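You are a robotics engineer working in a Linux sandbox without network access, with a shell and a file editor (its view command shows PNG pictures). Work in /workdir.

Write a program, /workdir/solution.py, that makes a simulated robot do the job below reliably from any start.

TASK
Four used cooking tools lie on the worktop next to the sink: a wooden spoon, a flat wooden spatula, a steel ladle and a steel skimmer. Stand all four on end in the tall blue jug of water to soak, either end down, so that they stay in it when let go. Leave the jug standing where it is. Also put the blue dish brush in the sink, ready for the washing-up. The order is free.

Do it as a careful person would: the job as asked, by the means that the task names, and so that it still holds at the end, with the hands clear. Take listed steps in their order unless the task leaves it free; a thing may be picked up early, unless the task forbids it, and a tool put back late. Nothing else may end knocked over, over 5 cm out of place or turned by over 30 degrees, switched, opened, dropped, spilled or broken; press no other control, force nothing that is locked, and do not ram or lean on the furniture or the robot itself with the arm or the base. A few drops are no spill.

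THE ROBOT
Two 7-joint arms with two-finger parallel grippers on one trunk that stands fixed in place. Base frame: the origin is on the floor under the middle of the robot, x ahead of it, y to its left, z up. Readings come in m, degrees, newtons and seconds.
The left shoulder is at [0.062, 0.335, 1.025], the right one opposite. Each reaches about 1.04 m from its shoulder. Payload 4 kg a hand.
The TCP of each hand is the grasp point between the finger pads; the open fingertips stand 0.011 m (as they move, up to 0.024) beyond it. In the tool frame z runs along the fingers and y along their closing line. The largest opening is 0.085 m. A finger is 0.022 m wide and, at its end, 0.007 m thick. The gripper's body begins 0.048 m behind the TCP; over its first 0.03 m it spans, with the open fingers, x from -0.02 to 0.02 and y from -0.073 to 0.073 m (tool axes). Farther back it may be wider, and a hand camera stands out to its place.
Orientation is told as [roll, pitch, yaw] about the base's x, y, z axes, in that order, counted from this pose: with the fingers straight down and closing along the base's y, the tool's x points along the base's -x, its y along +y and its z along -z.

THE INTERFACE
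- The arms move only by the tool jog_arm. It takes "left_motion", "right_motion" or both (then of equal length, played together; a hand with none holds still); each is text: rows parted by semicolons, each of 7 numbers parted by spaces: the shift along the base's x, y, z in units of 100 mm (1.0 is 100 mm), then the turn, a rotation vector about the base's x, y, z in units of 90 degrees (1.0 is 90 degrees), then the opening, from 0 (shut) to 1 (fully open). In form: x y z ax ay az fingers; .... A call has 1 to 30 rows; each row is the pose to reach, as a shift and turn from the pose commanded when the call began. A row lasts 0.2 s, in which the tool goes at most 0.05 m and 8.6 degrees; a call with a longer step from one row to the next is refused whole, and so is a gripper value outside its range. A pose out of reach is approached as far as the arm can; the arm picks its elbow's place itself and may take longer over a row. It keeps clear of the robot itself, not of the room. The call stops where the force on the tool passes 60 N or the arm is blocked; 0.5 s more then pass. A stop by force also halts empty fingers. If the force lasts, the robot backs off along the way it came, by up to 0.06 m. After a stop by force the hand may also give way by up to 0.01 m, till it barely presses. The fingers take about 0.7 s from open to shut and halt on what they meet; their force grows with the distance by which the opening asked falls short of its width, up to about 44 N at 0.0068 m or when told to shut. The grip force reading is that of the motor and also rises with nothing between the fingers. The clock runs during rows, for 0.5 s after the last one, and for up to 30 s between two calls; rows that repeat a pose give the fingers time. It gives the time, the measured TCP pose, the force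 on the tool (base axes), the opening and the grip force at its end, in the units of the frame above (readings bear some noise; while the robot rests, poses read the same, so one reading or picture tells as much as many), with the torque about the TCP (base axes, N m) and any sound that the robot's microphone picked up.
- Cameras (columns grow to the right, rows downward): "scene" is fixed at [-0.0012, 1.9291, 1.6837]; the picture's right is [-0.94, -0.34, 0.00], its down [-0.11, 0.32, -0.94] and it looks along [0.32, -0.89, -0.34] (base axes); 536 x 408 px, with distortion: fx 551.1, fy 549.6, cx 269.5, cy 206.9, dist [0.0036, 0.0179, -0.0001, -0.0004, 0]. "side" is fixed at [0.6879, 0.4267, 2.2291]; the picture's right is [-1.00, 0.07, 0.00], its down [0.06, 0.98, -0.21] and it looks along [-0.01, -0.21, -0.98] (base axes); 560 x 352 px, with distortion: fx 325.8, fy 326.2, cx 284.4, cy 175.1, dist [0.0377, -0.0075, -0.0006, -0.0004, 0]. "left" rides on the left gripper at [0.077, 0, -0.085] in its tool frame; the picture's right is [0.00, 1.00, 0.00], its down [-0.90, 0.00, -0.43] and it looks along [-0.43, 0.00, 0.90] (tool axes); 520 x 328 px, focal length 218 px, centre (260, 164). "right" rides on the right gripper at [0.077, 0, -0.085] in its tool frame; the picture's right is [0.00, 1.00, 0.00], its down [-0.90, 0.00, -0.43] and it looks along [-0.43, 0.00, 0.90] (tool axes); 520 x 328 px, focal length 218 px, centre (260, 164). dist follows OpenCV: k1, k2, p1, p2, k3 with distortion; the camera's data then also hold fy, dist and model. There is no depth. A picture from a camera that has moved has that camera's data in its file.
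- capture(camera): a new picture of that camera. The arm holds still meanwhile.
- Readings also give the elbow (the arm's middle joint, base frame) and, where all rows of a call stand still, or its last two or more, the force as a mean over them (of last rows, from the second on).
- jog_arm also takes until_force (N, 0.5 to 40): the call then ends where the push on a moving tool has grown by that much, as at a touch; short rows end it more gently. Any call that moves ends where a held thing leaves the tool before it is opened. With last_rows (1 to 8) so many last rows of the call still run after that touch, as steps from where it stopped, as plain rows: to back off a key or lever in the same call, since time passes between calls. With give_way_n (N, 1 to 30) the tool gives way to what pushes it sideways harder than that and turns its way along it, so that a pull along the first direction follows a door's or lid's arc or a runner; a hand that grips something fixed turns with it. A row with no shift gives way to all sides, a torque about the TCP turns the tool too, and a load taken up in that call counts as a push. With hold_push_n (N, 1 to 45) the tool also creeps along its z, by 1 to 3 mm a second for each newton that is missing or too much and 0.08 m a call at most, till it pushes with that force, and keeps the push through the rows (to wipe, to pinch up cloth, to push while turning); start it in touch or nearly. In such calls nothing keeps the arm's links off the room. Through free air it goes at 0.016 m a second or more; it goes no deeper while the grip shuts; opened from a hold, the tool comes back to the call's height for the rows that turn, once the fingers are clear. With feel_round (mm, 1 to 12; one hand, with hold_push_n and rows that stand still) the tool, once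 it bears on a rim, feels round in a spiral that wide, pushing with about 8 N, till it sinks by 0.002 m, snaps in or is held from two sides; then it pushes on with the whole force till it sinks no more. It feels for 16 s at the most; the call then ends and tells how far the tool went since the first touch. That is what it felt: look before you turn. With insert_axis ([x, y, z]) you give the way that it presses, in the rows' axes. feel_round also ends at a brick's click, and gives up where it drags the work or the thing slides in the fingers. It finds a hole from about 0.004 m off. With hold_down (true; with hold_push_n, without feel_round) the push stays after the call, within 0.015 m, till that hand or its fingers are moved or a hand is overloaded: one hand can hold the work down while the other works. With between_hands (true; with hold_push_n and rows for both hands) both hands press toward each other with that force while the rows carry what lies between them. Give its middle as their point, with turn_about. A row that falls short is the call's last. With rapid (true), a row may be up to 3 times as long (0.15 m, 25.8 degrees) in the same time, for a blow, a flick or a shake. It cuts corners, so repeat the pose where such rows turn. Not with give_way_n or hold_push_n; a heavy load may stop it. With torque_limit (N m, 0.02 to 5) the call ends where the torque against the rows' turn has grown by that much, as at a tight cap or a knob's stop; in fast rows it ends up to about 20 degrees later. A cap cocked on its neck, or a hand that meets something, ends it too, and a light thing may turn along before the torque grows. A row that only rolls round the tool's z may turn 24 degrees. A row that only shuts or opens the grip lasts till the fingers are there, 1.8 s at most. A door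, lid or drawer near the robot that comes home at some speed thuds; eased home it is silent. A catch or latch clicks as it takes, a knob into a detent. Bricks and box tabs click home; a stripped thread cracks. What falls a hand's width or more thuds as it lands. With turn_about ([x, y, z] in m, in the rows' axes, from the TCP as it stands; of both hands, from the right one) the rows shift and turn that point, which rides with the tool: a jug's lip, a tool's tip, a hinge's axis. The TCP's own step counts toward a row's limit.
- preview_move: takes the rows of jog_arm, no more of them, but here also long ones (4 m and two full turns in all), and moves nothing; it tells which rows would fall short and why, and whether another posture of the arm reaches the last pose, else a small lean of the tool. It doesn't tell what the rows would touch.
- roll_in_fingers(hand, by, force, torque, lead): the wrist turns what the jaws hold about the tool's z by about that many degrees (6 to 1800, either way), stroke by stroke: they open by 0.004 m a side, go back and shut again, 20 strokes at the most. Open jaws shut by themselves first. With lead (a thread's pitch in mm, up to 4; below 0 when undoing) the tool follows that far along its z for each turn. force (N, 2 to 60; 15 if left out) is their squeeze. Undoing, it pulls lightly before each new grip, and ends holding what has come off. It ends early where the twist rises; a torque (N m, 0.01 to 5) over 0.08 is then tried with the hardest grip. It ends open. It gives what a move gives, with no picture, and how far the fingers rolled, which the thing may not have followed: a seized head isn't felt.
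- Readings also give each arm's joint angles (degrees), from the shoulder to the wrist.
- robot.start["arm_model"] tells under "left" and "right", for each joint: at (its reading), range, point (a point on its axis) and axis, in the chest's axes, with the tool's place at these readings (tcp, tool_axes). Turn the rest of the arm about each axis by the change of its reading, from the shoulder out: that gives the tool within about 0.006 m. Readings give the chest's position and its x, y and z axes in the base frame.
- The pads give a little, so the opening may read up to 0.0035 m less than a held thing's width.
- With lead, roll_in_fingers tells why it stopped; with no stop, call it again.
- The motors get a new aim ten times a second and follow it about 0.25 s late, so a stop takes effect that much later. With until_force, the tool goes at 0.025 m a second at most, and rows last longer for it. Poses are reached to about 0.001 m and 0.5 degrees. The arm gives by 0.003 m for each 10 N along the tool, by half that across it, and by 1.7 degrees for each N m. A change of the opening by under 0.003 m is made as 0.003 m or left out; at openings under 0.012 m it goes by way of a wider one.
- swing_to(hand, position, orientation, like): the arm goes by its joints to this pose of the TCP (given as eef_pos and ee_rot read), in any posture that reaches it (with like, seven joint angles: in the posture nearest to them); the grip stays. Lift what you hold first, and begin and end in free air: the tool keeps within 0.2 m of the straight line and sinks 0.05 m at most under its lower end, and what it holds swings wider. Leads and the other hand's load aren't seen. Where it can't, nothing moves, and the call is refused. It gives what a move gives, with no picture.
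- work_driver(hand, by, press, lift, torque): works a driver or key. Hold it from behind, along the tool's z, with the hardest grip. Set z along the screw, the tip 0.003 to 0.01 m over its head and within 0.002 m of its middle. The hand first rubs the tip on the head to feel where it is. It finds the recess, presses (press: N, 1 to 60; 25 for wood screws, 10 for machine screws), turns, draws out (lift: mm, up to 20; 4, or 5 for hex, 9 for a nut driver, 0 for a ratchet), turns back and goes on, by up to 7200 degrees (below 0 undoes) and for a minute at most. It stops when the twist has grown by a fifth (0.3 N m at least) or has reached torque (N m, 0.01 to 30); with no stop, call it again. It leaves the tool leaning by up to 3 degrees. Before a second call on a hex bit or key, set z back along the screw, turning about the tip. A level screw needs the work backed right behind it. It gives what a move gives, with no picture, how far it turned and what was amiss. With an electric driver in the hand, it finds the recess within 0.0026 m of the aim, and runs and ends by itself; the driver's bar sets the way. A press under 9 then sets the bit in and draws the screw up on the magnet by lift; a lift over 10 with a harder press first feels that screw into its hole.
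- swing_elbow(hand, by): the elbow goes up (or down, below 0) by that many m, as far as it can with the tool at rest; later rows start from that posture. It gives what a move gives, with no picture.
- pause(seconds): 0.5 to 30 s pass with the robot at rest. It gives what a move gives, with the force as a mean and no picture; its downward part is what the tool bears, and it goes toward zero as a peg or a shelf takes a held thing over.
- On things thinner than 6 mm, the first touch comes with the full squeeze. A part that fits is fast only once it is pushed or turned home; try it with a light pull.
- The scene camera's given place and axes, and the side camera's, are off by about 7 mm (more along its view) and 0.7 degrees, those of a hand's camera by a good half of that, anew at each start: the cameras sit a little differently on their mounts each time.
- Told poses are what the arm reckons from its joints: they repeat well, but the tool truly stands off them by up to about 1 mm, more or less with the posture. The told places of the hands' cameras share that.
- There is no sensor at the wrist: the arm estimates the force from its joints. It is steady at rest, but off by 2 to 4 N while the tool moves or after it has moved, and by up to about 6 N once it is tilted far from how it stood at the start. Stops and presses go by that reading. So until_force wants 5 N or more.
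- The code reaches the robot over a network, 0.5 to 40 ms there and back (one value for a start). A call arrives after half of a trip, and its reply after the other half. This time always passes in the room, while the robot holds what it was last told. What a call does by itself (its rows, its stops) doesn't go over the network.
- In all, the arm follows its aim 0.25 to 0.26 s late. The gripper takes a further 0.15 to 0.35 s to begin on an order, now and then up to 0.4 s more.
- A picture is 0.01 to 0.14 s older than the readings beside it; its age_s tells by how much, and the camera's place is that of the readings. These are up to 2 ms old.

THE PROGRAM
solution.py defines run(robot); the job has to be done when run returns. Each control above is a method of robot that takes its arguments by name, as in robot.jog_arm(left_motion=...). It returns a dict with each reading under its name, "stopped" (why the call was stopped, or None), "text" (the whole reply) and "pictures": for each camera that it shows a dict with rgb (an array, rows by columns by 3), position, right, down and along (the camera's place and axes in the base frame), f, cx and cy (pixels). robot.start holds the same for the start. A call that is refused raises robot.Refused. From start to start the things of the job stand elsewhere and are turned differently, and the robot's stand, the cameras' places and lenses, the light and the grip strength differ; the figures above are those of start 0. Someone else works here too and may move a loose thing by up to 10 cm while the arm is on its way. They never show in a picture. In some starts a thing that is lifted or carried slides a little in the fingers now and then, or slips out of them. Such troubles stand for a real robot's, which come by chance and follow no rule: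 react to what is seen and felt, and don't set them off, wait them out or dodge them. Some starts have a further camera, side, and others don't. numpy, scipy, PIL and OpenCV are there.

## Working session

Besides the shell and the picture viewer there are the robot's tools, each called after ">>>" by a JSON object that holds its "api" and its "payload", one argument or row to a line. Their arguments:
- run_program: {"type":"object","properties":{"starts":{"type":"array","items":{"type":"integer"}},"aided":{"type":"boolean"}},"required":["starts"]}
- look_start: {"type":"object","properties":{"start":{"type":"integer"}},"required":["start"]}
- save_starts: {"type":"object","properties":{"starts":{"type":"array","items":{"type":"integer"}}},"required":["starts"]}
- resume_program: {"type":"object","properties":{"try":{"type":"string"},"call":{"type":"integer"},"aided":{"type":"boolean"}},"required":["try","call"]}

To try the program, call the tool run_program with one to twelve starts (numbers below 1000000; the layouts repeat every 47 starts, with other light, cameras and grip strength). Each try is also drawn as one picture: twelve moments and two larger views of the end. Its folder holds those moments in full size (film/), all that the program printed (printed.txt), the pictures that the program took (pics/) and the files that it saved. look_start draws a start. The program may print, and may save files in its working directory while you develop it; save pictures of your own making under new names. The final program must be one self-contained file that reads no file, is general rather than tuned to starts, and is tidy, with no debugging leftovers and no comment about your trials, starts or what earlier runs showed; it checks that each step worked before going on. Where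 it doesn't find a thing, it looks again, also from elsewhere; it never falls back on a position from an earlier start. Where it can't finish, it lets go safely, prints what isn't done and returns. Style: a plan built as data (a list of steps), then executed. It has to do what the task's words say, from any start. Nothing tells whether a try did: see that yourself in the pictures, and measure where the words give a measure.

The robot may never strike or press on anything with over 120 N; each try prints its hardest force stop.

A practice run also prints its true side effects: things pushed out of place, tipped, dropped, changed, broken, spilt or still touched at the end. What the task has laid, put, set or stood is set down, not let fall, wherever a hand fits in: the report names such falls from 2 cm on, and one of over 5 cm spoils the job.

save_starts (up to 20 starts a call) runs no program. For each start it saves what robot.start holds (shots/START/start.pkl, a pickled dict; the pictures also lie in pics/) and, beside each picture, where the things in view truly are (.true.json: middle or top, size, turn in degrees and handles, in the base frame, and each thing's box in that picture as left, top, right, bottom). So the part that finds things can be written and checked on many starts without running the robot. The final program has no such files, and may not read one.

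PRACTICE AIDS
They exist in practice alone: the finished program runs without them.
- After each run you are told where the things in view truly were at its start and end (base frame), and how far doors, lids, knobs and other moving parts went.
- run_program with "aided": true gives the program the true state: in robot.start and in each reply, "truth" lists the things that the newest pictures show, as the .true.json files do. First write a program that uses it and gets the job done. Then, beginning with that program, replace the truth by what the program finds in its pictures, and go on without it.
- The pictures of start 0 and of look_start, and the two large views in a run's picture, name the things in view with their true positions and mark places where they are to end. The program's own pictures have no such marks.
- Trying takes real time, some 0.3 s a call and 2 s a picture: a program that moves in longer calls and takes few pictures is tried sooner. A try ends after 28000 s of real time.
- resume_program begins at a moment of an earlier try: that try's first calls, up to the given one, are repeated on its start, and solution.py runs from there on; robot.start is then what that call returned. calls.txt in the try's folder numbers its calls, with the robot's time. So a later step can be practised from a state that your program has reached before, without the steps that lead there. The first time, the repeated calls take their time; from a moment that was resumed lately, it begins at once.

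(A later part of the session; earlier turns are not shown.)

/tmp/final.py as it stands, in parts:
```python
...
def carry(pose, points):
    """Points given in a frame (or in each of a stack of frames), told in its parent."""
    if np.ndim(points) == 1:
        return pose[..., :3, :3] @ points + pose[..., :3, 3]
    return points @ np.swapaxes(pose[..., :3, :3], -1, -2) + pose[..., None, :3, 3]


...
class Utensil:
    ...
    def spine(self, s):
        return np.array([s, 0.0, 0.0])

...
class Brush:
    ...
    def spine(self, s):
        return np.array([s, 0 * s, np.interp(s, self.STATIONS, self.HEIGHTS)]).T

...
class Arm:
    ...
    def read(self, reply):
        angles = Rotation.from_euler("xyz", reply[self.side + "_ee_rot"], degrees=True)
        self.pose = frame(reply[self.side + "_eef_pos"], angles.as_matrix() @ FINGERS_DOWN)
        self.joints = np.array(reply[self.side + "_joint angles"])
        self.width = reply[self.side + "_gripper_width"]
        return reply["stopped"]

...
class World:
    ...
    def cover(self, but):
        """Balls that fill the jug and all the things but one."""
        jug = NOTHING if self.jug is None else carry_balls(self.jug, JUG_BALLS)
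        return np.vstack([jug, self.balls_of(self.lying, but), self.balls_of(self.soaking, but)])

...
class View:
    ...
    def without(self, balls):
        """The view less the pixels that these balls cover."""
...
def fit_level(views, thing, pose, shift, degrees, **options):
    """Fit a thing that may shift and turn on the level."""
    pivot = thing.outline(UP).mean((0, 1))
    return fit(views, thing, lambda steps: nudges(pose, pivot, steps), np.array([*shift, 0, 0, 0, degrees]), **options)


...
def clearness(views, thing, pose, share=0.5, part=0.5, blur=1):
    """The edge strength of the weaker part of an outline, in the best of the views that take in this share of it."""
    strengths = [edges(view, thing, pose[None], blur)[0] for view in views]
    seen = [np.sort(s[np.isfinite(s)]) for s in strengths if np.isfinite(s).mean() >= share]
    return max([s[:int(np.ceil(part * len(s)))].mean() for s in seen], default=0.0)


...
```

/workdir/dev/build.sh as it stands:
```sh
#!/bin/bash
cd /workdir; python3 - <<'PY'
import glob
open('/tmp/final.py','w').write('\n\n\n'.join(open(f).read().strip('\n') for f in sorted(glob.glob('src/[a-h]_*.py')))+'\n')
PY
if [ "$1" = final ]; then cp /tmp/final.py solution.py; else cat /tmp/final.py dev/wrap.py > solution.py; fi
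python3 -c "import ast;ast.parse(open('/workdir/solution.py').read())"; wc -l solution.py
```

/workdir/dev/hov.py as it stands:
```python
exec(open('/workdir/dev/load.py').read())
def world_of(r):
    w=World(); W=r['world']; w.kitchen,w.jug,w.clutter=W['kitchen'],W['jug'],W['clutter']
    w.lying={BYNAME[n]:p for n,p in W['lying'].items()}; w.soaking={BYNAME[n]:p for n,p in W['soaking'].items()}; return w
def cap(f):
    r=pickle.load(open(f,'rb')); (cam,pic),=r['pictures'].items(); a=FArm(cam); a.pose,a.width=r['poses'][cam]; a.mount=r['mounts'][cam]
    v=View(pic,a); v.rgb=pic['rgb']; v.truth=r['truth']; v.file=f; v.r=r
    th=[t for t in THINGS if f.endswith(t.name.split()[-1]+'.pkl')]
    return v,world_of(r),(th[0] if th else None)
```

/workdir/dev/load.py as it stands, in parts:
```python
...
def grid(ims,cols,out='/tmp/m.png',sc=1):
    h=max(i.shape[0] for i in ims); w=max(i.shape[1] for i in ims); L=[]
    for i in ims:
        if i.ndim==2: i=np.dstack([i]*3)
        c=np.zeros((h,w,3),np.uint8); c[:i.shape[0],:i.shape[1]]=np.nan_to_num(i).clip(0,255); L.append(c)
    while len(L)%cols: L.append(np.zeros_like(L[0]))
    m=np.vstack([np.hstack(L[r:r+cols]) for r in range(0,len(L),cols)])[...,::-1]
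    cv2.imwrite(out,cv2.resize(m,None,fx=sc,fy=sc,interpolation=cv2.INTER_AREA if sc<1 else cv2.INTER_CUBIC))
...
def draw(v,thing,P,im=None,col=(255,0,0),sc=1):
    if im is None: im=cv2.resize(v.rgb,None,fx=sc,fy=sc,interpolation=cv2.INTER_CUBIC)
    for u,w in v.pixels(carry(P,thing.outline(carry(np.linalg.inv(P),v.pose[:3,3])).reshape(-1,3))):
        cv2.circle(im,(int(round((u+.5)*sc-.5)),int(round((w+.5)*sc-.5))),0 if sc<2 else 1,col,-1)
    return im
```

>>> {"api": "resume_program", "payload": {
  "try": "027_start47",
  "call": 30,
  "aided": true
}}

```text
start 47: the program ran to its end; ended at 314 s after 114 calls; force stops 0; side effects: none; picture: runs/038_start47/film.png
truly, at the start (base frame, m): wooden spoon middle [0.667, 0.228, 0.904], turned 0.0 degrees; enamel jug middle [1.03, -0.081, 0.995], turned 43.0 degrees; wooden spatula middle [0.557, 0.173, 0.904], turned 0.0 degrees; ladle middle [0.675, -0.149, 0.913], turned 158.0 degrees; skimmer middle [0.577, -0.108, 0.902], turned 0.0 degrees; dish brush middle [0.838, 0.209, 0.92], turned -104.0 degrees; sink bowl inside top [0.767, 0.64, 0.73], turned -90.0 degrees
truly, at the end (base frame, m): wooden spoon middle [0.667, 0.228, 0.904], turned 0.0 degrees; enamel jug middle [1.03, -0.081, 0.995], turned 43.0 degrees; wooden spatula middle [0.557, 0.173, 0.904], turned 0.0 degrees; ladle middle [0.675, -0.149, 0.913], turned 158.0 degrees; skimmer middle [0.577, -0.108, 0.902], turned 0.0 degrees; dish brush middle [0.769, 0.561, 0.75], turned -31.0 degrees; sink bowl inside top [0.767, 0.64, 0.73], turned -90.0 degrees
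truly, parts that move: tap lever turns from 0 (shut) to 40 (open) degrees: -0 at the start, -0 to -0 on the way, -0 at the end; tap spout turns from 0 (shut) to 60 (open) degrees: 0 at the start, 0 to 0 on the way, 0 at the end
calls 98 pics 17 t 314.0 troubles: {}
```

>>> {"api": "resume_program", "payload": {
  "try": "031_start9",
  "call": 86,
  "aided": true
}}

```text
start 9: the program ran to its end; ended at 439 s after 87 calls; force stops 0; side effects: none; picture: runs/039_start9/film.png
truly, at the start (base frame, m): wooden spoon middle [0.527, -0.488, 0.904], turned -45.0 degrees; enamel jug middle [0.515, -0.882, 0.995], turned 79.0 degrees; wooden spatula middle [0.41, -0.449, 0.904], turned -45.0 degrees; ladle middle [0.266, -0.759, 0.913], turned 113.0 degrees; skimmer middle [0.225, -0.661, 0.902], turned -45.0 degrees; dish brush middle [0.636, -0.617, 0.92], turned -122.0 degrees; sink bowl inside top [0.889, -0.267, 0.73], turned -135.0 degrees
truly, at the end (base frame, m): wooden spoon middle [0.526, -0.487, 0.904], turned -45.0 degrees; enamel jug middle [0.515, -0.882, 0.995], turned 79.0 degrees; wooden spatula middle [0.41, -0.449, 0.904], turned -45.0 degrees; ladle middle [0.266, -0.759, 0.913], turned 113.0 degrees; skimmer middle [0.225, -0.661, 0.902], turned -45.0 degrees; dish brush middle [0.795, -0.351, 0.75], turned 120.0 degrees; sink bowl inside top [0.889, -0.267, 0.73], turned -135.0 degrees
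truly, parts that move: tap lever turns from 0 (shut) to 40 (open) degrees: -0 at the start, -0 to -0 on the way, -0 at the end; tap spout turns from 0 (shut) to 60 (open) degrees: 0 at the start, 0 to 0 on the way, 0 at the end; right sink unit sink cupboard door turns from 0 (shut) to 94 (open) degrees: 0 at the start, 0 to 0 on the way, 0 at the end
calls 75 pics 15 t 438.8 troubles: {}
```

```bash
cd /workdir && for r in runs/03[7-9]_*; do echo == $r; grep -E "TILT|move|taken|TROUBLE|still|truth|felt|lying brush" $r/log.txt | cut -c1-150 | head -70; done
```

```text
== runs/037_start11
  17   109 p8     lying brush search [ 2. -1. -3.] yaw-1 tilt100 c0.47 2.5s
  17   109 p8     move brush right [0.16 1.   0.   0.   0.  ] relay to [ 0.251 -0.481  0.908] heel -102->-102 9.2s
  20   140 p9     lying brush search [ 8. -1. -2.] yaw-2 tilt100 c0.32 1.0s
  20   140 p9     move brush right [0.16 1.   0.   0.   0.  ] relay to [ 0.251 -0.482  0.907] heel -102->-45 4.6s
  26   163 p10    still True [ 8. -1. -2.] yaw-2 tilt100
  28   168 p10    felt [ 1. -0.  6.] [-2.9, -0.6, 1.4]
  30   172 p10    taken w 0.0119 45.0
  30   172 p10       TILT lifted -101.0 z 0.96 w 0.0119 hand roll 0
  36   183 p10    felt [-1. -1. 44.] [-0.3, 3.2, -3.0]
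  37   184 p10       TILT down -46.0 z 0.94 w 0.0119 hand roll 56
  38   185 p10       TILT open -23.0 z 0.928 w 0.0339 hand roll 57
  39   187 p10       TILT back -0.0 z 0.92 w 0.0339 hand roll 57
  39   187 p10    move brush right [0.16 1.   0.   0.   0.  ]  0.4s
  42   192 p11     (truth: dish brush [0.602, -0.658, 0.916] -> [0.659, -0.585, 0.92] 169.0 0 )
  42   192 p11     (truth: sponge [0.813, -0.601, 0.916] -> [0.821, -0.597, 0.916] None None )
  42   192 p11    lying brush search [-0.  0.  0.] yaw1 tilt0 c0.43 0.9s
  42   192 p11    move brush right [0.16 1.   0.   0.   0.  ]  0.3s
  45   196 p12    still True [-0.  0.  0.] yaw1 tilt0
  49   204 p12    taken w 0.0164 45.2
  49   204 p12       TILT lifted -0.0 z 0.966 w 0.0164 hand roll 0
  53   221 p12    felt [-0. -1. 24.] [0.0, -0.4, 0.9]
  54   222 p12       TILT down -13.0 z 0.772 w 0.0161 hand roll -0
  55   223 p12       TILT open -4.0 z 0.75 w 0.0479 hand roll -0
  56   228 p12       TILT back -4.0 z 0.75 w 0.0479 hand roll -0
== runs/038_start47
  16    99 p8     lying brush search [ 4. -1. -2.] yaw2 tilt138 c0.40 2.2s
  16    99 p8     move brush left [ 0.16  1.   35.    0.   45.  ] relay to [-0.014 -0.294  0.912] heel 138->138 4.5s
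  19   123 p9     lying brush search [ 3. -1. -2.] yaw2 tilt138 c0.22 1.0s
  19   123 p9     move brush left [ 0.16  1.   35.    0.   45.  ] relay to [-0.07  -0.615  0.913] heel 138->100 4.8s
  22   132 p10    still True [ 3. -1. -2.] yaw2 tilt138
  26   142 p10    taken w 0.0151 45.5
  26   142 p10       TILT lifted 136.0 z 0.951 w 0.0151 hand roll -4
  28   147 p10     REFUSED swing_to it found no way there; nothing moved [ 12.  41. -14.  83. -91. -33.  29.] [  4.9  48.8  -8.9  64.5 -62.8   8.4  39
  32   159 p10    felt [ 0. -0. 30.] [2.2, 0.8, -0.3]
  33   159 p10       TILT down 96.0 z 0.92 w 0.0147 hand roll -43
  34   161 p10       TILT open -142.0 z 0.912 w 0.05 hand roll -36
  35   163 p10       TILT back -142.0 z 0.912 w 0.05 hand roll -35
  35   163 p10    move brush left [ 0.16  1.    0.   -8.    0.  ]  0.4s
  39   171 p11     (truth: dish brush [0.879, 0.199, 0.913] -> [0.784, 0.136, 0.912] 66.0 142 )
  39   171 p11    lying brush search [ 7.  2. -1.] yaw-1 tilt142 c0.30 1.0s
  39   171 p11    move brush left [ 0.16  1.   10.   -8.    0.  ] relay to [-0.06  -0.403  0.913] heel -138->-100 4.6s
  45   191 p12    still True [ 7.  2. -1.] yaw-1 tilt142
  47   197 p12    felt [-2.  0.  7.] [0.3, -0.4, 1.5]
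  49   200 p12    taken w 0.0147 46.2
  49   200 p12       TILT lifted -142.0 z 0.956 w 0.0147 hand roll -7
  55   214 p12    felt [ 1. -1. 31.] [2.0, -0.1, 1.9]
  56   215 p12       TILT down -104.0 z 0.921 w 0.0147 hand roll 31
  57   216 p12       TILT open -100.0 z 0.916 w 0.0336 hand roll 31
  58   218 p12       TILT back -100.0 z 0.916 w 0.0336 hand roll 31
  58   218 p12    move brush left [ 0.16  1.   20.    8.    0.  ]  0.4s
  62   224 p13     (truth: dish brush [0.784, 0.136, 0.912] -> [0.793, 0.146, 0.916] -63.0 100 )
  62   224 p13    lying brush search [ 6. -1. -0.] yaw-1 tilt100 c0.26 1.0s
  62   224 p13    move brush left [ 0.16  1.   30.    0.    0.  ] relay to [-0.043 -0.352  0.907] heel -102->-45 4.8s
  65   234 p14    still True [ 6. -1. -0.] yaw-1 tilt100
  67   239 p14    felt [0. 0. 6.] [0.4, 1.0, 0.4]
  69   243 p14    taken w 0.012 46.1
  69   243 p14       TILT lifted -100.0 z 0.96 w 0.012 hand roll 6
  73   256 p14    felt [ 0. -0. 44.] [1.0, -0.8, 2.5]
  74   256 p14       TILT down -44.0 z 0.939 w 0.012 hand roll 59
  75   258 p14       TILT open -24.0 z 0.922 w 0.034 hand roll 60
  76   260 p14       TILT back -0.0 z 0.92 w 0.034 hand roll 57
  76   260 p14    move brush left [ 0.16  1.   20.    8.    0.  ]  0.4s
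  80   269 p15     (truth: dish brush [0.793, 0.146, 0.916] -> [0.752, 0.17, 0.92] -63.0 0 )
  80   269 p15    lying brush search [2. 2. 0.] yaw-0 tilt0 c0.58 0.7s
  80   269 p15    move brush left [ 0.16  1.   10.    8.    0.  ]  0.3s
  83   274 p16    still True [2. 2. 0.] yaw-0 tilt0
  87   281 p16    taken w 0.0164 45.9
  87   281 p16       TILT lifted -1.0 z 0.965 w 0.0164 hand roll 8
  91   298 p16    felt [ 1.  1. 32.] [0.8, 1.2, 0.7]
  92   298 p16       TILT down -3.0 z 0.751 w 0.016 hand roll 8
  93   300 p16       TILT open -0.0 z 0.75 w 0.0481 hand roll 8
  94   305 p16       TILT back -0.0 z 0.75 w 0.0481 hand roll 8
== runs/039_start9
  16   289 p8     lying brush search [ 3.  1. -3.] yaw1 tilt145 c0.40 2.6s
  16   289 p8     move brush right [0.16 1.   0.   0.   0.  ] relay to [-0.06  -0.463  0.912] heel 138->138 7.0s
  18   313 p9     lying brush search [17.  2.  0.] yaw0 tilt145 c0.14 1.0s
  18   313 p9     move brush right [0.16 1.   0.   0.   0.  ] relay to [-0.066 -0.506  0.913] heel 138->100 4.7s
  21   323 p10    still True [17.  2.  0.] yaw0 tilt145
  23   328 p10    felt [-0. -0.  6.] [-1.8, 0.6, 4.4]
  25   331 p10    taken w 0.0172 51.3
  25   331 p10       TILT lifted 144.0 z 0.959 w 0.0172 hand roll 0
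  31   342 p10    felt [ 1. -1. 27.] [-2.4, 3.7, 5.4]
  32   343 p10       TILT down 101.0 z 0.919 w 0.0168 hand roll -37
  33   344 p10       TILT open 96.0 z 0.917 w 0.0344 hand roll -37
  34   346 p10       TILT back 96.0 z 0.917 w 0.034 hand roll -37
  34   346 p10    move brush right [0.16 1.   0.   0.   0.  ]  0.4s
  38   352 p11     (truth: dish brush [0.622, -0.518, 0.915] -> [0.585, -0.675, 0.917] -27.0 96 )
  38   352 p11    lying brush search [16.  1. -0.] yaw3 tilt96 c0.27 1.0s
  38   352 p11    move brush right [0.16 1.   0.   0.   0.  ] relay to [-0.062 -0.527  0.907] heel 102->45 4.3s
  41   361 p12    still True [16.  1. -0.] yaw3 tilt96
  43   366 p12    felt [-0. -0.  6.] [-2.6, 1.2, 3.3]
  45   370 p12    taken w 0.0124 51.5
  45   370 p12       TILT lifted 97.0 z 0.961 w 0.0124 hand roll 0
  49   378 p12    felt [ 4. 16.  4.] [-4.0, 5.5, 2.8]
  50   380 p12    felt [ 3. 14. 45.] [-5.2, 3.2, 2.2]
  51   380 p12       TILT down 42.0 z 0.942 w 0.0124 hand roll -56
  52   382 p12       TILT open 17.0 z 0.923 w 0.0344 hand roll -55
  53   384 p12       TILT back -4.0 z 0.92 w 0.0344 hand roll -55
  53   384 p12    move brush right [0.16 1.   0.   0.   0.  ]  0.3s
  56   388 p13     (truth: dish brush [0.585, -0.675, 0.917] -> [0.59, -0.623, 0.92] -13.0 4 )
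  56   388 p13    lying brush search [3. 2. 0.] yaw-0 tilt4 c0.53 0.7s
  56   388 p13    move brush right [0.16 1.   0.   0.   0.  ]  0.3s
  59   393 p14    still True [3. 2. 0.] yaw-0 tilt4
  63   401 p14    taken w 0.016 51.4
  63   401 p14       TILT lifted -3.0 z 0.965 w 0.016 hand roll -0
  68   421 p14    felt [ 0.  0. 34.] [-3.4, 0.8, 3.8]
  69   421 p14       TILT down -2.0 z 0.75 w 0.016 hand roll -0
  70   423 p14       TILT open -0.0 z 0.75 w 0.048 hand roll -0
  71   428 p14       TILT back -0.0 z 0.75 w 0.048 hand roll -1
```

```bash
cd /workdir && rm -rf /tmp/src_run039 && cp -r src /tmp/src_run039 && dev/build.sh && awk 'length>120{print FILENAME": "FNR": "length}' src/*.py; ls runs | tail -4
```

```text
1954 solution.py
036_start11
037_start11
038_start47
039_start9
```

>>> {"api": "run_program", "payload": {
  "starts": [47,120,116,100,74,69,63,13],
  "aided": true
}}

```text
start 47: the program ran to its end; ended at 626 s after 261 calls; force stops 0; side effects: none; picture: runs/040_start47/film.png
truly, at the start (base frame, m): wooden spoon middle [0.667, 0.228, 0.904], turned 0.0 degrees; enamel jug middle [1.03, -0.081, 0.995], turned 43.0 degrees; wooden spatula middle [0.557, 0.173, 0.904], turned 0.0 degrees; ladle middle [0.675, -0.149, 0.913], turned 158.0 degrees; skimmer middle [0.577, -0.108, 0.902], turned 0.0 degrees; dish brush middle [0.838, 0.209, 0.92], turned -104.0 degrees; sink bowl inside top [0.767, 0.64, 0.73], turned -90.0 degrees
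truly, at the end (base frame, m): wooden spoon middle [1.034, -0.09, 1.052], turned -34.0 degrees; enamel jug middle [1.027, -0.084, 0.995], turned 36.0 degrees; wooden spatula middle [0.986, -0.092, 1.053], turned 35.0 degrees; ladle middle [1.003, -0.073, 1.052], turned 0.0 degrees; skimmer middle [1.027, -0.075, 1.065], turned 3.0 degrees; dish brush middle [0.77, 0.604, 0.75], turned -49.0 degrees; sink bowl inside top [0.767, 0.64, 0.73], turned -90.0 degrees
truly, parts that move: tap lever turns from 0 (shut) to 40 (open) degrees: -0 at the start, -0 to -0 on the way, -0 at the end; tap spout turns from 0 (shut) to 60 (open) degrees: 0 at the start, 0 to 0 on the way, 0 at the end
calls 261 pics 58 t 626.3 troubles: {'there is no way to take spatula': 1, 'spatula is not where it was': 1, 'spatula slipped out of fingers': 1}

start 120: the program ran to its end; ended at 613 s after 226 calls; force stops 0; side effects: none; picture: runs/040_start120/film.png
truly, at the start (base frame, m): wooden spoon middle [0.667, 0.078, 0.904], turned 0.0 degrees; enamel jug middle [0.977, -0.334, 0.995], turned -30.0 degrees; wooden spatula middle [0.557, 0.023, 0.904], turned 0.0 degrees; ladle middle [0.675, -0.299, 0.913], turned 158.0 degrees; skimmer middle [0.577, -0.258, 0.902], turned 0.0 degrees; dish brush middle [0.946, -0.085, 0.92], turned -80.0 degrees; sink bowl inside top [0.767, 0.49, 0.73], turned -90.0 degrees
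truly, at the end (base frame, m): wooden spoon middle [0.97, -0.335, 1.051], turned -66.0 degrees; enamel jug middle [0.977, -0.334, 0.995], turned -29.0 degrees; wooden spatula middle [0.983, -0.318, 1.054], turned -91.0 degrees; ladle middle [0.958, -0.297, 1.051], turned -7.0 degrees; skimmer middle [0.965, -0.305, 1.066], turned -33.0 degrees; dish brush middle [0.763, 0.412, 0.75], turned 13.0 degrees; sink bowl inside top [0.767, 0.49, 0.73], turned -90.0 degrees
truly, parts that move: tap lever turns from 0 (shut) to 40 (open) degrees: -0 at the start, -0 to -0 on the way, -0 at the end; tap spout turns from 0 (shut) to 60 (open) degrees: 0 at the start, 0 to 0 on the way, 0 at the end
calls 226 pics 50 t 613.3 troubles: {'dish brush is not where it was': 3}

start 116: the program ran to its end; ended at 439 s after 183 calls; force stops 0; side effects: none; picture: runs/040_start116/film.png
truly, at the start (base frame, m): wooden spoon middle [0.667, 0.028, 0.904], turned 0.0 degrees; enamel jug middle [0.935, -0.391, 0.995], turned 74.0 degrees; wooden spatula middle [0.557, -0.027, 0.904], turned 0.0 degrees; ladle middle [0.675, -0.349, 0.913], turned 158.0 degrees; skimmer middle [0.577, -0.308, 0.902], turned 0.0 degrees; dish brush middle [0.955, -0.165, 0.92], turned -74.0 degrees; sink bowl inside top [0.767, 0.44, 0.73], turned -90.0 degrees
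truly, at the end (base frame, m): wooden spoon middle [0.932, -0.416, 1.055], turned -96.0 degrees; enamel jug middle [0.935, -0.391, 0.995], turned 74.0 degrees; wooden spatula middle [0.953, -0.421, 1.053], turned -106.0 degrees; ladle middle [0.945, -0.399, 1.052], turned -76.0 degrees; skimmer middle [0.941, -0.416, 1.067], turned -82.0 degrees; dish brush middle [0.76, 0.357, 0.75], turned 30.0 degrees; sink bowl inside top [0.767, 0.44, 0.73], turned -90.0 degrees
truly, parts that move: tap lever turns from 0 (shut) to 40 (open) degrees: -0 at the start, -0 to -0 on the way, -0 at the end; tap spout turns from 0 (shut) to 60 (open) degrees: 0 at the start, 0 to 0 on the way, 0 at the end; sink unit cupboard door turns from 0 (shut) to 94 (open) degrees: 0 at the start, 0 to 0 on the way, 0 at the end
calls 183 pics 41 t 439.2 troubles: {}

start 100: the program ran to its end; ended at 388 s after 168 calls; force stops 0; side effects: none; picture: runs/040_start100/film.png
truly, at the start (base frame, m): wooden spoon middle [0.667, 0.028, 0.904], turned 0.0 degrees; enamel jug middle [0.904, -0.367, 0.995], turned 8.0 degrees; wooden spatula middle [0.557, -0.027, 0.904], turned 0.0 degrees; ladle middle [0.675, -0.349, 0.913], turned 158.0 degrees; skimmer middle [0.577, -0.308, 0.902], turned 0.0 degrees; dish brush middle [0.913, -0.075, 0.92], turned 14.0 degrees; sink bowl inside top [0.767, 0.44, 0.73], turned -90.0 degrees
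truly, at the end (base frame, m): wooden spoon middle [0.895, -0.371, 1.051], turned -64.0 degrees; enamel jug middle [0.904, -0.367, 0.995], turned 8.0 degrees; wooden spatula middle [0.907, -0.371, 1.053], turned -98.0 degrees; ladle middle [0.897, -0.349, 1.052], turned -46.0 degrees; skimmer middle [0.884, -0.344, 1.061], turned -44.0 degrees; dish brush middle [0.763, 0.446, 0.75], turned 68.0 degrees; sink bowl inside top [0.767, 0.44, 0.73], turned -90.0 degrees
truly, parts that move: tap lever turns from 0 (shut) to 40 (open) degrees: -0 at the start, -0 to -0 on the way, -0 at the end; tap spout turns from 0 (shut) to 60 (open) degrees: 0 at the start, 0 to 0 on the way, 0 at the end; sink unit cupboard door turns from 0 (shut) to 94 (open) degrees: 0 at the start, 0 to 0 on the way, 0 at the end
calls 168 pics 39 t 387.9 troubles: {}

start 74: the program ran to its end; ended at 517 s after 230 calls; force stops 0; side effects: none; picture: runs/040_start74/film.png
truly, at the start (base frame, m): wooden spoon middle [0.717, 0.078, 0.904], turned 0.0 degrees; enamel jug middle [0.961, -0.134, 0.995], turned 1.0 degrees; wooden spatula middle [0.607, 0.023, 0.904], turned 0.0 degrees; ladle middle [0.725, -0.299, 0.913], turned 158.0 degrees; skimmer middle [0.627, -0.258, 0.902], turned 0.0 degrees; dish brush middle [0.977, -0.011, 0.92], turned -10.0 degrees; sink bowl inside top [0.817, 0.49, 0.73], turned -90.0 degrees
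truly, at the end (base frame, m): wooden spoon middle [0.941, -0.16, 1.05], turned -123.0 degrees; enamel jug middle [0.961, -0.134, 0.995], turned 1.0 degrees; wooden spatula middle [0.963, -0.135, 1.055], turned -89.0 degrees; ladle middle [0.954, -0.118, 1.051], turned -49.0 degrees; skimmer middle [0.957, -0.128, 1.066], turned -64.0 degrees; dish brush middle [0.812, 0.409, 0.75], turned 27.0 degrees; sink bowl inside top [0.817, 0.49, 0.73], turned -90.0 degrees
truly, parts that move: tap lever turns from 0 (shut) to 40 (open) degrees: -0 at the start, -0 to -0 on the way, -0 at the end; tap spout turns from 0 (shut) to 60 (open) degrees: 0 at the start, 0 to 0 on the way, 0 at the end; sink unit cupboard door turns from 0 (shut) to 94 (open) degrees: 0 at the start, 0 to 0 on the way, 0 at the end
calls 230 pics 52 t 516.6 troubles: {'spoon slipped out of fingers': 1}

start 69: the program ran to its end; ended at 452 s after 184 calls; force stops 0; side effects: none; picture: runs/040_start69/film.png
truly, at the start (base frame, m): wooden spoon middle [0.667, 0.028, 0.904], turned 0.0 degrees; enamel jug middle [0.935, -0.391, 0.995], turned 74.0 degrees; wooden spatula middle [0.557, -0.027, 0.904], turned 0.0 degrees; ladle middle [0.675, -0.349, 0.913], turned 158.0 degrees; skimmer middle [0.577, -0.308, 0.902], turned 0.0 degrees; dish brush middle [0.955, -0.165, 0.92], turned -74.0 degrees; sink bowl inside top [0.767, 0.44, 0.73], turned -90.0 degrees
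truly, at the end (base frame, m): wooden spoon middle [0.942, -0.414, 1.051], turned -49.0 degrees; enamel jug middle [0.935, -0.391, 0.995], turned 74.0 degrees; wooden spatula middle [0.955, -0.416, 1.054], turned -107.0 degrees; ladle middle [0.945, -0.395, 1.052], turned -49.0 degrees; skimmer middle [0.931, -0.389, 1.062], turned -42.0 degrees; dish brush middle [0.766, 0.359, 0.75], turned 29.0 degrees; sink bowl inside top [0.767, 0.44, 0.73], turned -90.0 degrees
truly, parts that move: tap lever turns from 0 (shut) to 40 (open) degrees: -0 at the start, -0 to -0 on the way, -0 at the end; tap spout turns from 0 (shut) to 60 (open) degrees: 0 at the start, 0 to 0 on the way, 0 at the end; sink unit cupboard door turns from 0 (shut) to 94 (open) degrees: 0 at the start, 0 to 0 on the way, 0 at the end
calls 184 pics 42 t 451.9 troubles: {}

start 63: the program ran to its end; ended at 450 s after 195 calls; force stops 0; side effects: none; picture: runs/040_start63/film.png
truly, at the start (base frame, m): wooden spoon middle [0.717, -0.022, 0.904], turned 0.0 degrees; enamel jug middle [0.962, -0.318, 0.995], turned -54.0 degrees; wooden spatula middle [0.607, -0.077, 0.904], turned 0.0 degrees; ladle middle [0.725, -0.399, 0.913], turned 158.0 degrees; skimmer middle [0.627, -0.358, 0.902], turned 0.0 degrees; dish brush middle [0.929, -0.058, 0.92], turned 105.0 degrees; sink bowl inside top [0.817, 0.39, 0.73], turned -90.0 degrees
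truly, at the end (base frame, m): wooden spoon middle [0.952, -0.321, 1.05], turned -115.0 degrees; enamel jug middle [0.962, -0.318, 0.995], turned -53.0 degrees; wooden spatula middle [0.975, -0.309, 1.058], turned -113.0 degrees; ladle middle [0.973, -0.294, 1.051], turned -77.0 degrees; skimmer middle [0.967, -0.301, 1.068], turned -37.0 degrees; dish brush middle [0.816, 0.396, 0.75], turned -133.0 degrees; sink bowl inside top [0.817, 0.39, 0.73], turned -90.0 degrees
truly, parts that move: tap lever turns from 0 (shut) to 40 (open) degrees: -0 at the start, -0 to -0 on the way, -0 at the end; tap spout turns from 0 (shut) to 60 (open) degrees: 0 at the start, 0 to 0 on the way, 0 at the end; sink unit cupboard door turns from 0 (shut) to 94 (open) degrees: 0 at the start, 0 to 0 on the way, 0 at the end
calls 195 pics 45 t 450.4 troubles: {'skimmer slipped out of fingers': 1}

start 13: the program ran to its end; ended at 395 s after 172 calls; force stops 0; side effects: none; picture: runs/040_start13/film.png
truly, at the start (base frame, m): wooden spoon middle [0.667, 0.028, 0.904], turned 0.0 degrees; enamel jug middle [0.86, -0.445, 0.995], turned -70.0 degrees; wooden spatula middle [0.557, -0.027, 0.904], turned 0.0 degrees; ladle middle [0.675, -0.349, 0.913], turned 158.0 degrees; skimmer middle [0.577, -0.308, 0.902], turned 0.0 degrees; dish brush middle [0.786, 0.013, 0.92], turned -78.0 degrees; sink bowl inside top [0.767, 0.44, 0.73], turned -90.0 degrees
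truly, at the end (base frame, m): wooden spoon middle [0.861, -0.4, 1.05], turned -100.0 degrees; enamel jug middle [0.86, -0.445, 0.995], turned -70.0 degrees; wooden spatula middle [0.871, -0.438, 1.056], turned -75.0 degrees; ladle middle [0.856, -0.444, 1.052], turned -132.0 degrees; skimmer middle [0.861, -0.437, 1.066], turned -158.0 degrees; dish brush middle [0.766, 0.36, 0.75], turned -30.0 degrees; sink bowl inside top [0.767, 0.44, 0.73], turned -90.0 degrees
truly, parts that move: tap lever turns from 0 (shut) to 40 (open) degrees: -0 at the start, -0 to -0 on the way, -0 at the end; tap spout turns from 0 (shut) to 60 (open) degrees: 0 at the start, 0 to 0 on the way, 0 at the end; sink unit cupboard door turns from 0 (shut) to 94 (open) degrees: 0 at the start, 0 to 0 on the way, 0 at the end
calls 172 pics 42 t 394.9 troubles: {'skimmer slipped out of fingers': 1}
```

```bash
cd /workdir && for r in runs/040_start120 runs/040_start47; do echo == $r; grep -vE "route|jug \[|soaking|hold|below|insert" $r/log.txt | cut -c1-160 | head -64; done; echo; grep -E "brush" runs/027_start120/log.txt | cut -c1-160
```

```text
== runs/040_start120
  11    24 p4     kitchen [-4.4 -0.4 -0.4] 2.2s
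  19    40 p8     lying brush search [1. 1. 0.] yaw-0 tilt0 c0.66 1.5s
  19    40 p8     lying spatula search [-0.  1.  2.] yaw0 tilt89 c0.60 1.8s
  19    40 p8     lying spoon search [ 1.  1. -1.] yaw-0 tilt91 c0.51 1.8s
  19    40 p8     lying ladle search [ 2. -0.  0.] yaw0 tilt90 c0.42 2.3s
  19    40 p8     lying skimmer search [0. 0. 0.] yaw0 tilt90 c0.39 2.4s
  19    40 p8     move brush right [  0.14  -1.     5.   -40.     0.  ] relay to [-0.003 -0.457  0.9  ] heel 0->0 16.3s
  22    76 p9     lying brush search [-5. -1.  0.] yaw-1 tilt0 c0.59 0.7s
  22    76 p9     move brush right [ 0.16  1.    0.   48.    0.  ] relay to [-0.005 -0.458  0.9  ] heel 0->0 8.1s
  26    97 p10    still False [-5. -1.  0.] yaw-1 tilt0
  26    97 p10  TROUBLE in advance the dish brush is not where it was
  26    97 p10    move brush right [ 0.16  1.    0.   48.    0.  ] relay to [-0.005 -0.458  0.9  ] heel 0->0 8.1s
  29   109 p11    lying brush search [ 0. -0.  0.] yaw-1 tilt0 c0.55 0.8s
  29   109 p11    move brush right [  0.14  -1.     5.   -40.     0.  ] relay to [-0.003 -0.457  0.9  ] heel 0->0 15.5s
  33   138 p12    still False [ 0. -0.  0.] yaw-1 tilt0
  33   138 p12  TROUBLE in advance the dish brush is not where it was
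  33   138 p12    move brush right [  0.14  -1.     5.   -40.     0.  ] relay to [-0.003 -0.457  0.9  ] heel 0->0 15.6s
  36   158 p13    lying brush search [-5. -2.  0.] yaw-2 tilt0 c0.58 0.7s
  36   158 p13    move brush right [ 0.16  1.    0.   48.    0.  ] relay to [-0.005 -0.458  0.9  ] heel 0->0 8.4s
  41   185 p13    felt [-1.  0.  7.] [0.8, 0.8, 1.6]
  43   189 p13    taken w 0.0148 51.4
  46   198 p13    felt [ 0.  0. 30.] [-0.3, -0.8, 1.8]
  49   202 p13  advance brush False
  49   202 p13    move brush left [ 0.15  1.   30.   16.    0.  ]  1.2s
  52   212 p14     (truth: dish brush [0.946, -0.085, 0.92] -> [0.78, -0.08, 0.92] -86.0 0 )
  52   212 p14    lying brush search [0. 3. 0.] yaw-1 tilt0 c0.58 0.8s
  52   212 p14    move brush left [ 0.16  1.   30.   16.    0.  ]  1.3s
  55   217 p15     (truth: dish brush [0.78, -0.08, 0.92] -> [0.762, -0.149, 0.92] -88.0 0 )
  55   217 p15    still False [ 68. -21.   0.] yaw-3 tilt0
  55   217 p15  TROUBLE in advance the dish brush is not where it was
  55   217 p15    move brush left [ 0.16  1.   30.   16.    0.  ]  1.3s
  58   222 p16     (truth: dish brush [0.762, -0.149, 0.92] -> [0.761, -0.154, 0.92] -88.0 2 )
  58   222 p16    lying brush search [-1.  4.  0.] yaw-0 tilt2 c0.53 0.8s
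  58   222 p16    move brush left [ 0.16  1.   40.   16.    0.  ]  1.6s
  61   228 p17    still True [-1.  4.  0.] yaw-0 tilt2
  63   234 p17    felt [-1.  0.  7.] [-1.0, 1.2, 3.1]
  65   238 p17    taken w 0.0168 51.6
  70   258 p17    felt [ 1.  0. 32.] [0.1, 0.7, -0.6]
  76   270 p18    in sink True
  76   270 p18  advance brush True
  80   279 p19    move spatula right [0.22 1.   0.   0.   0.  ]  0.3s
  83   287 p20    lying spatula search [0. 1. 2.] yaw-0 tilt89 c0.58 0.9s
  83   287 p20    move spatula right [0.22 1.   0.   0.   0.  ]  0.3s
  86   292 p21    still True [0. 1. 2.] yaw-0 tilt89
  88   297 p21    felt [-1. -0.  6.] [0.6, 1.2, 2.8]
  90   301 p21    taken w 0.0121 51.3
 108   342 p25  advance spatula True
 110   344 p26    move ladle right [0.22 1.   0.   0.   0.  ]  0.3s
 113   352 p27    lying ladle search [ 2. -2.  0.] yaw1 tilt90 c0.36 1.3s
 113   352 p27    move ladle right [0.22 1.   0.   0.   0.  ]  0.3s
 116   358 p28    still True [ 2. -2.  0.] yaw1 tilt90
 120   365 p28    taken w 0.0121 51.3
 132   396 p31    felt [-0.  0.  7.] [1.7, -0.5, 1.4]
 138   410 p32  advance ladle True
 140   412 p33    move skimmer right [0.22 1.   0.   0.   0.  ]  0.3s
 143   420 p34    lying skimmer search [1. 1. 0.] yaw-1 tilt90 c0.38 1.3s
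 143   420 p34    move skimmer right [0.22 1.   0.   0.   0.  ]  0.3s
 146   425 p35    still True [1. 1. 0.] yaw-1 tilt90
 148   430 p35    felt [ 0. -0.  6.] [0.9, 1.7, 1.9]
 150   433 p35    taken w 0.0121 52.1
 162   462 p38    felt [-1.  0.  8.] [0.8, 0.5, -1.1]
 169   479 p39  advance skimmer True
 171   481 p40    move spoon left [0.21 1.   0.   0.   0.  ] relay to [-0.18  -0.695  0.905] heel 0->0 2.9s
 175   495 p41    lying spoon search [ 1.  0. -1.] yaw-0 tilt91 c0.39 0.9s
== runs/040_start47
  10    21 p4     kitchen [-1.1 -5.5 -0.2] 2.2s
  18    38 p8     lying brush search [3. 1. 0.] yaw0 tilt0 c0.64 1.5s
  18    38 p8     lying spatula search [-2. -1.  2.] yaw0 tilt89 c0.68 1.8s
  18    38 p8     lying spoon search [-2. -0. -1.] yaw-0 tilt91 c0.58 1.8s
  18    38 p8     lying ladle search [ 1. -1.  0.] yaw1 tilt90 c0.41 2.4s
  18    38 p8     lying skimmer search [-0. -2.  0.] yaw1 tilt90 c0.29 2.5s
  18    38 p8     move brush left [ 0.16  1.    0.   24.    0.  ]  0.4s
  21    59 p9     lying brush search [-1.  1.  0.] yaw-0 tilt0 c0.64 0.8s
  21    59 p9     move brush left [ 0.16  1.    0.   24.    0.  ]  0.3s
  24    64 p10    still True [-1.  1.  0.] yaw-0 tilt0
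  26    69 p10    felt [-1.  0.  7.] [2.4, 0.8, 2.9]
  28    72 p10    taken w 0.0164 45.4
  32    89 p10    felt [ 1.  1. 31.] [1.1, -0.2, 2.0]
  40   103 p11    in sink True
  40   103 p11  advance brush True
  43   111 p12  TROUBLE in advance there is no way to take the wooden spatula
  45   129 p13    move ladle right [0.22 1.   0.   0.   0.  ]  0.3s
  48   138 p14    lying ladle search [2. 0. 0.] yaw0 tilt90 c0.42 1.0s
  48   138 p14    move ladle right [0.22 1.   0.   0.   0.  ]  0.3s
  51   143 p15    still True [2. 0. 0.] yaw0 tilt90
  55   151 p15    taken w 0.012 45.5
  73   196 p19  advance ladle True
  75   198 p20    move spatula right [0.1 1.  0.  0.  0. ] relay to [-0.155 -0.97   0.902] heel 0->0 7.6s
  78   213 p21    lying spatula search [-0. -0.  2.] yaw-0 tilt89 c0.68 0.9s
  78   213 p21    move spatula right [0.1 1.  0.  0.  0. ] relay to [-0.154 -0.97   0.902] heel 0->0 7.5s
  81   225 p22    still True [-0. -0.  2.] yaw-0 tilt89
  83   230 p22    felt [-0.  0.  6.] [-1.3, 1.1, 0.2]
  85   234 p22    taken w 0.012 45.4
  88   241 p22    felt [ 0.  0. 32.] [-0.7, -1.5, 1.2]
  91   245 p22  advance spatula False
  95   253 p23     (truth: wooden spatula [0.557, 0.173, 0.904] -> [0.67, -0.176, 0.902] -20.0 90 )
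  95   253 p23    move spatula right [0.22 1.   0.   0.   0.  ]  0.3s
  98   262 p24    lying spatula search [-1. -1.  0.] yaw-0 tilt90 c0.56 0.9s
  98   262 p24    move spatula right [0.22 1.   0.   0.   0.  ]  0.3s
 101   267 p25    still False [-1. -1.  0.] yaw-0 tilt90
 101   267 p25  TROUBLE in advance the wooden spatula is not where it was
 105   278 p26    move spatula right [0.22 1.   0.   0.   0.  ]  0.3s
 108   286 p27    lying spatula search [-1. -1.  0.] yaw-0 tilt90 c0.54 0.9s
 108   286 p27    move spatula right [0.22 1.   0.   0.   0.  ]  0.3s
 112   296 p27    felt [0. 0. 6.] [-0.7, 1.3, -0.5]
 114   300 p27    taken w 0.012 46.0
 116   304 p27     stop jog_arm stopped in row 20 (right hand): the held thing left the tool; the commanded pose is now th
 116   304 p27  TROUBLE in advance the wooden spatula slipped out of the fingers
 117   306 p27  SEARCH spatula
 127   324 p31    lying spatula search [-2. -1.  0.] yaw0 tilt90 c0.70 2.0s
 129   332 p32    move spatula right [ 0.06  1.   15.    0.    0.  ] relay to [-0.148 -0.973  0.902] heel 0->0 3.0s
 131   340 p33    lying spatula search [-2. -1.  0.] yaw0 tilt90 c0.64 1.0s
 131   340 p33    move spatula right [ 0.06  1.   15.    0.    0.  ] relay to [-0.148 -0.973  0.902] heel 0->0 3.0s
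 134   348 p34    still True [-2. -1.  0.] yaw0 tilt90
 136   353 p34    felt [-1. -0.  6.] [-2.1, -0.3, 1.0]
 138   357 p34    taken w 0.012 46.4
 141   365 p34    felt [ 0.  1. 32.] [-1.5, -0.5, 2.0]
 144   369 p34  advance spatula False
 147   376 p35     (truth: wooden spatula [0.821, 0.056, 0.902] -> [0.669, -0.176, 0.902] 163.0 90 )
 147   376 p35    move spatula right [0.22 1.   0.   0.   0.  ]  0.3s
 150   384 p36    lying spatula search [-1. -1.  0.] yaw0 tilt90 c0.56 0.8s
 150   384 p36    move spatula right [0.22 1.   0.   0.   0.  ]  0.3s
 154   394 p36    felt [-0. -0.  6.] [-1.7, -0.3, 2.0]
 156   397 p36    taken w 0.012 46.4
 176   439 p41  advance spatula True
 179   444 p42    move skimmer right [0.22 1.   0.   0.   0.  ]  0.3s
 182   452 p43    lying skimmer search [-0. -0.  0.] yaw-1 tilt90 c0.41 1.3s
 182   452 p43    move skimmer right [0.22 1.   0.   0.   0.  ]  0.3s
 185   457 p44    still True [-0. -0.  0.] yaw-1 tilt90

  19    39 p8     lying brush search [1. 1. 0.] yaw-1 tilt0 c0.65 1.0s
  19    39 p8     move brush right [  0.14  -1.     5.   -40.     0.  ] relay to [-0.003 -0.457  0.9  ] 11.2s
  22    66 p9     lying brush search [-4. -1.  0.] yaw-1 tilt0 c0.59 0.5s
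  22    66 p9     move brush right [ 0.16  1.    0.   48.    0.  ] relay to [-0.004 -0.457  0.9  ] 5.8s
  36   107 p10  advance brush False
  36   107 p10    move brush left [ 0.15  1.   30.   16.    0.  ]  0.9s
  39   117 p11     (truth: dish brush [0.946, -0.085, 0.92] -> [0.784, -0.08, 0.92] -88.0 0 )
  39   117 p11    lying brush search [2. 2. 0.] yaw-1 tilt0 c0.57 0.6s
  39   117 p11    move brush left [ 0.16  1.   30.   16.    0.  ]  1.0s
  60   168 p13  advance brush True
```

```bash
cd /workdir && cat > /tmp/st.py <<'PY'
exec(open('/workdir/dev/hov.py').read())
ims=[]
for f in ['runs/040_start120/cap_010_hover_brush.pkl','runs/040_start120/cap_012_hover_brush.pkl','runs/027_start120/cap_010_hover_brush.pkl','runs/040_start47/cap_025_hover_spatula.pkl']:
    v,w,th=cap(f); views=[v.without(w.cover(th))]; e=w.lying[th]
    pose,_=fit_level(views,th,e,(0.012,0.004),1.5,blurs=(3,3,2,2,2))
    print(f,np.round(1000*carry(pose-e,th.spine(0.16))@e[:3,:3]),clearness(views,th,pose,0.15,blur=3))
    ims.append(draw(v,th,pose,draw(v,th,e,sc=2),col=(0,255,0),sc=2))
grid(ims,2,sc=0.7)
PY
python3 /tmp/st.py
```

```text
runs/040_start120/cap_010_hover_brush.pkl [-10.  -1.   0.] 0.72660875
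runs/040_start120/cap_012_hover_brush.pkl [9. 2. 0.] 0.71561754
runs/027_start120/cap_010_hover_brush.pkl [-7. -0. -0.] 0.7370496
runs/040_start47/cap_025_hover_spatula.pkl [-1. -0.  0.] 0.24982882
```

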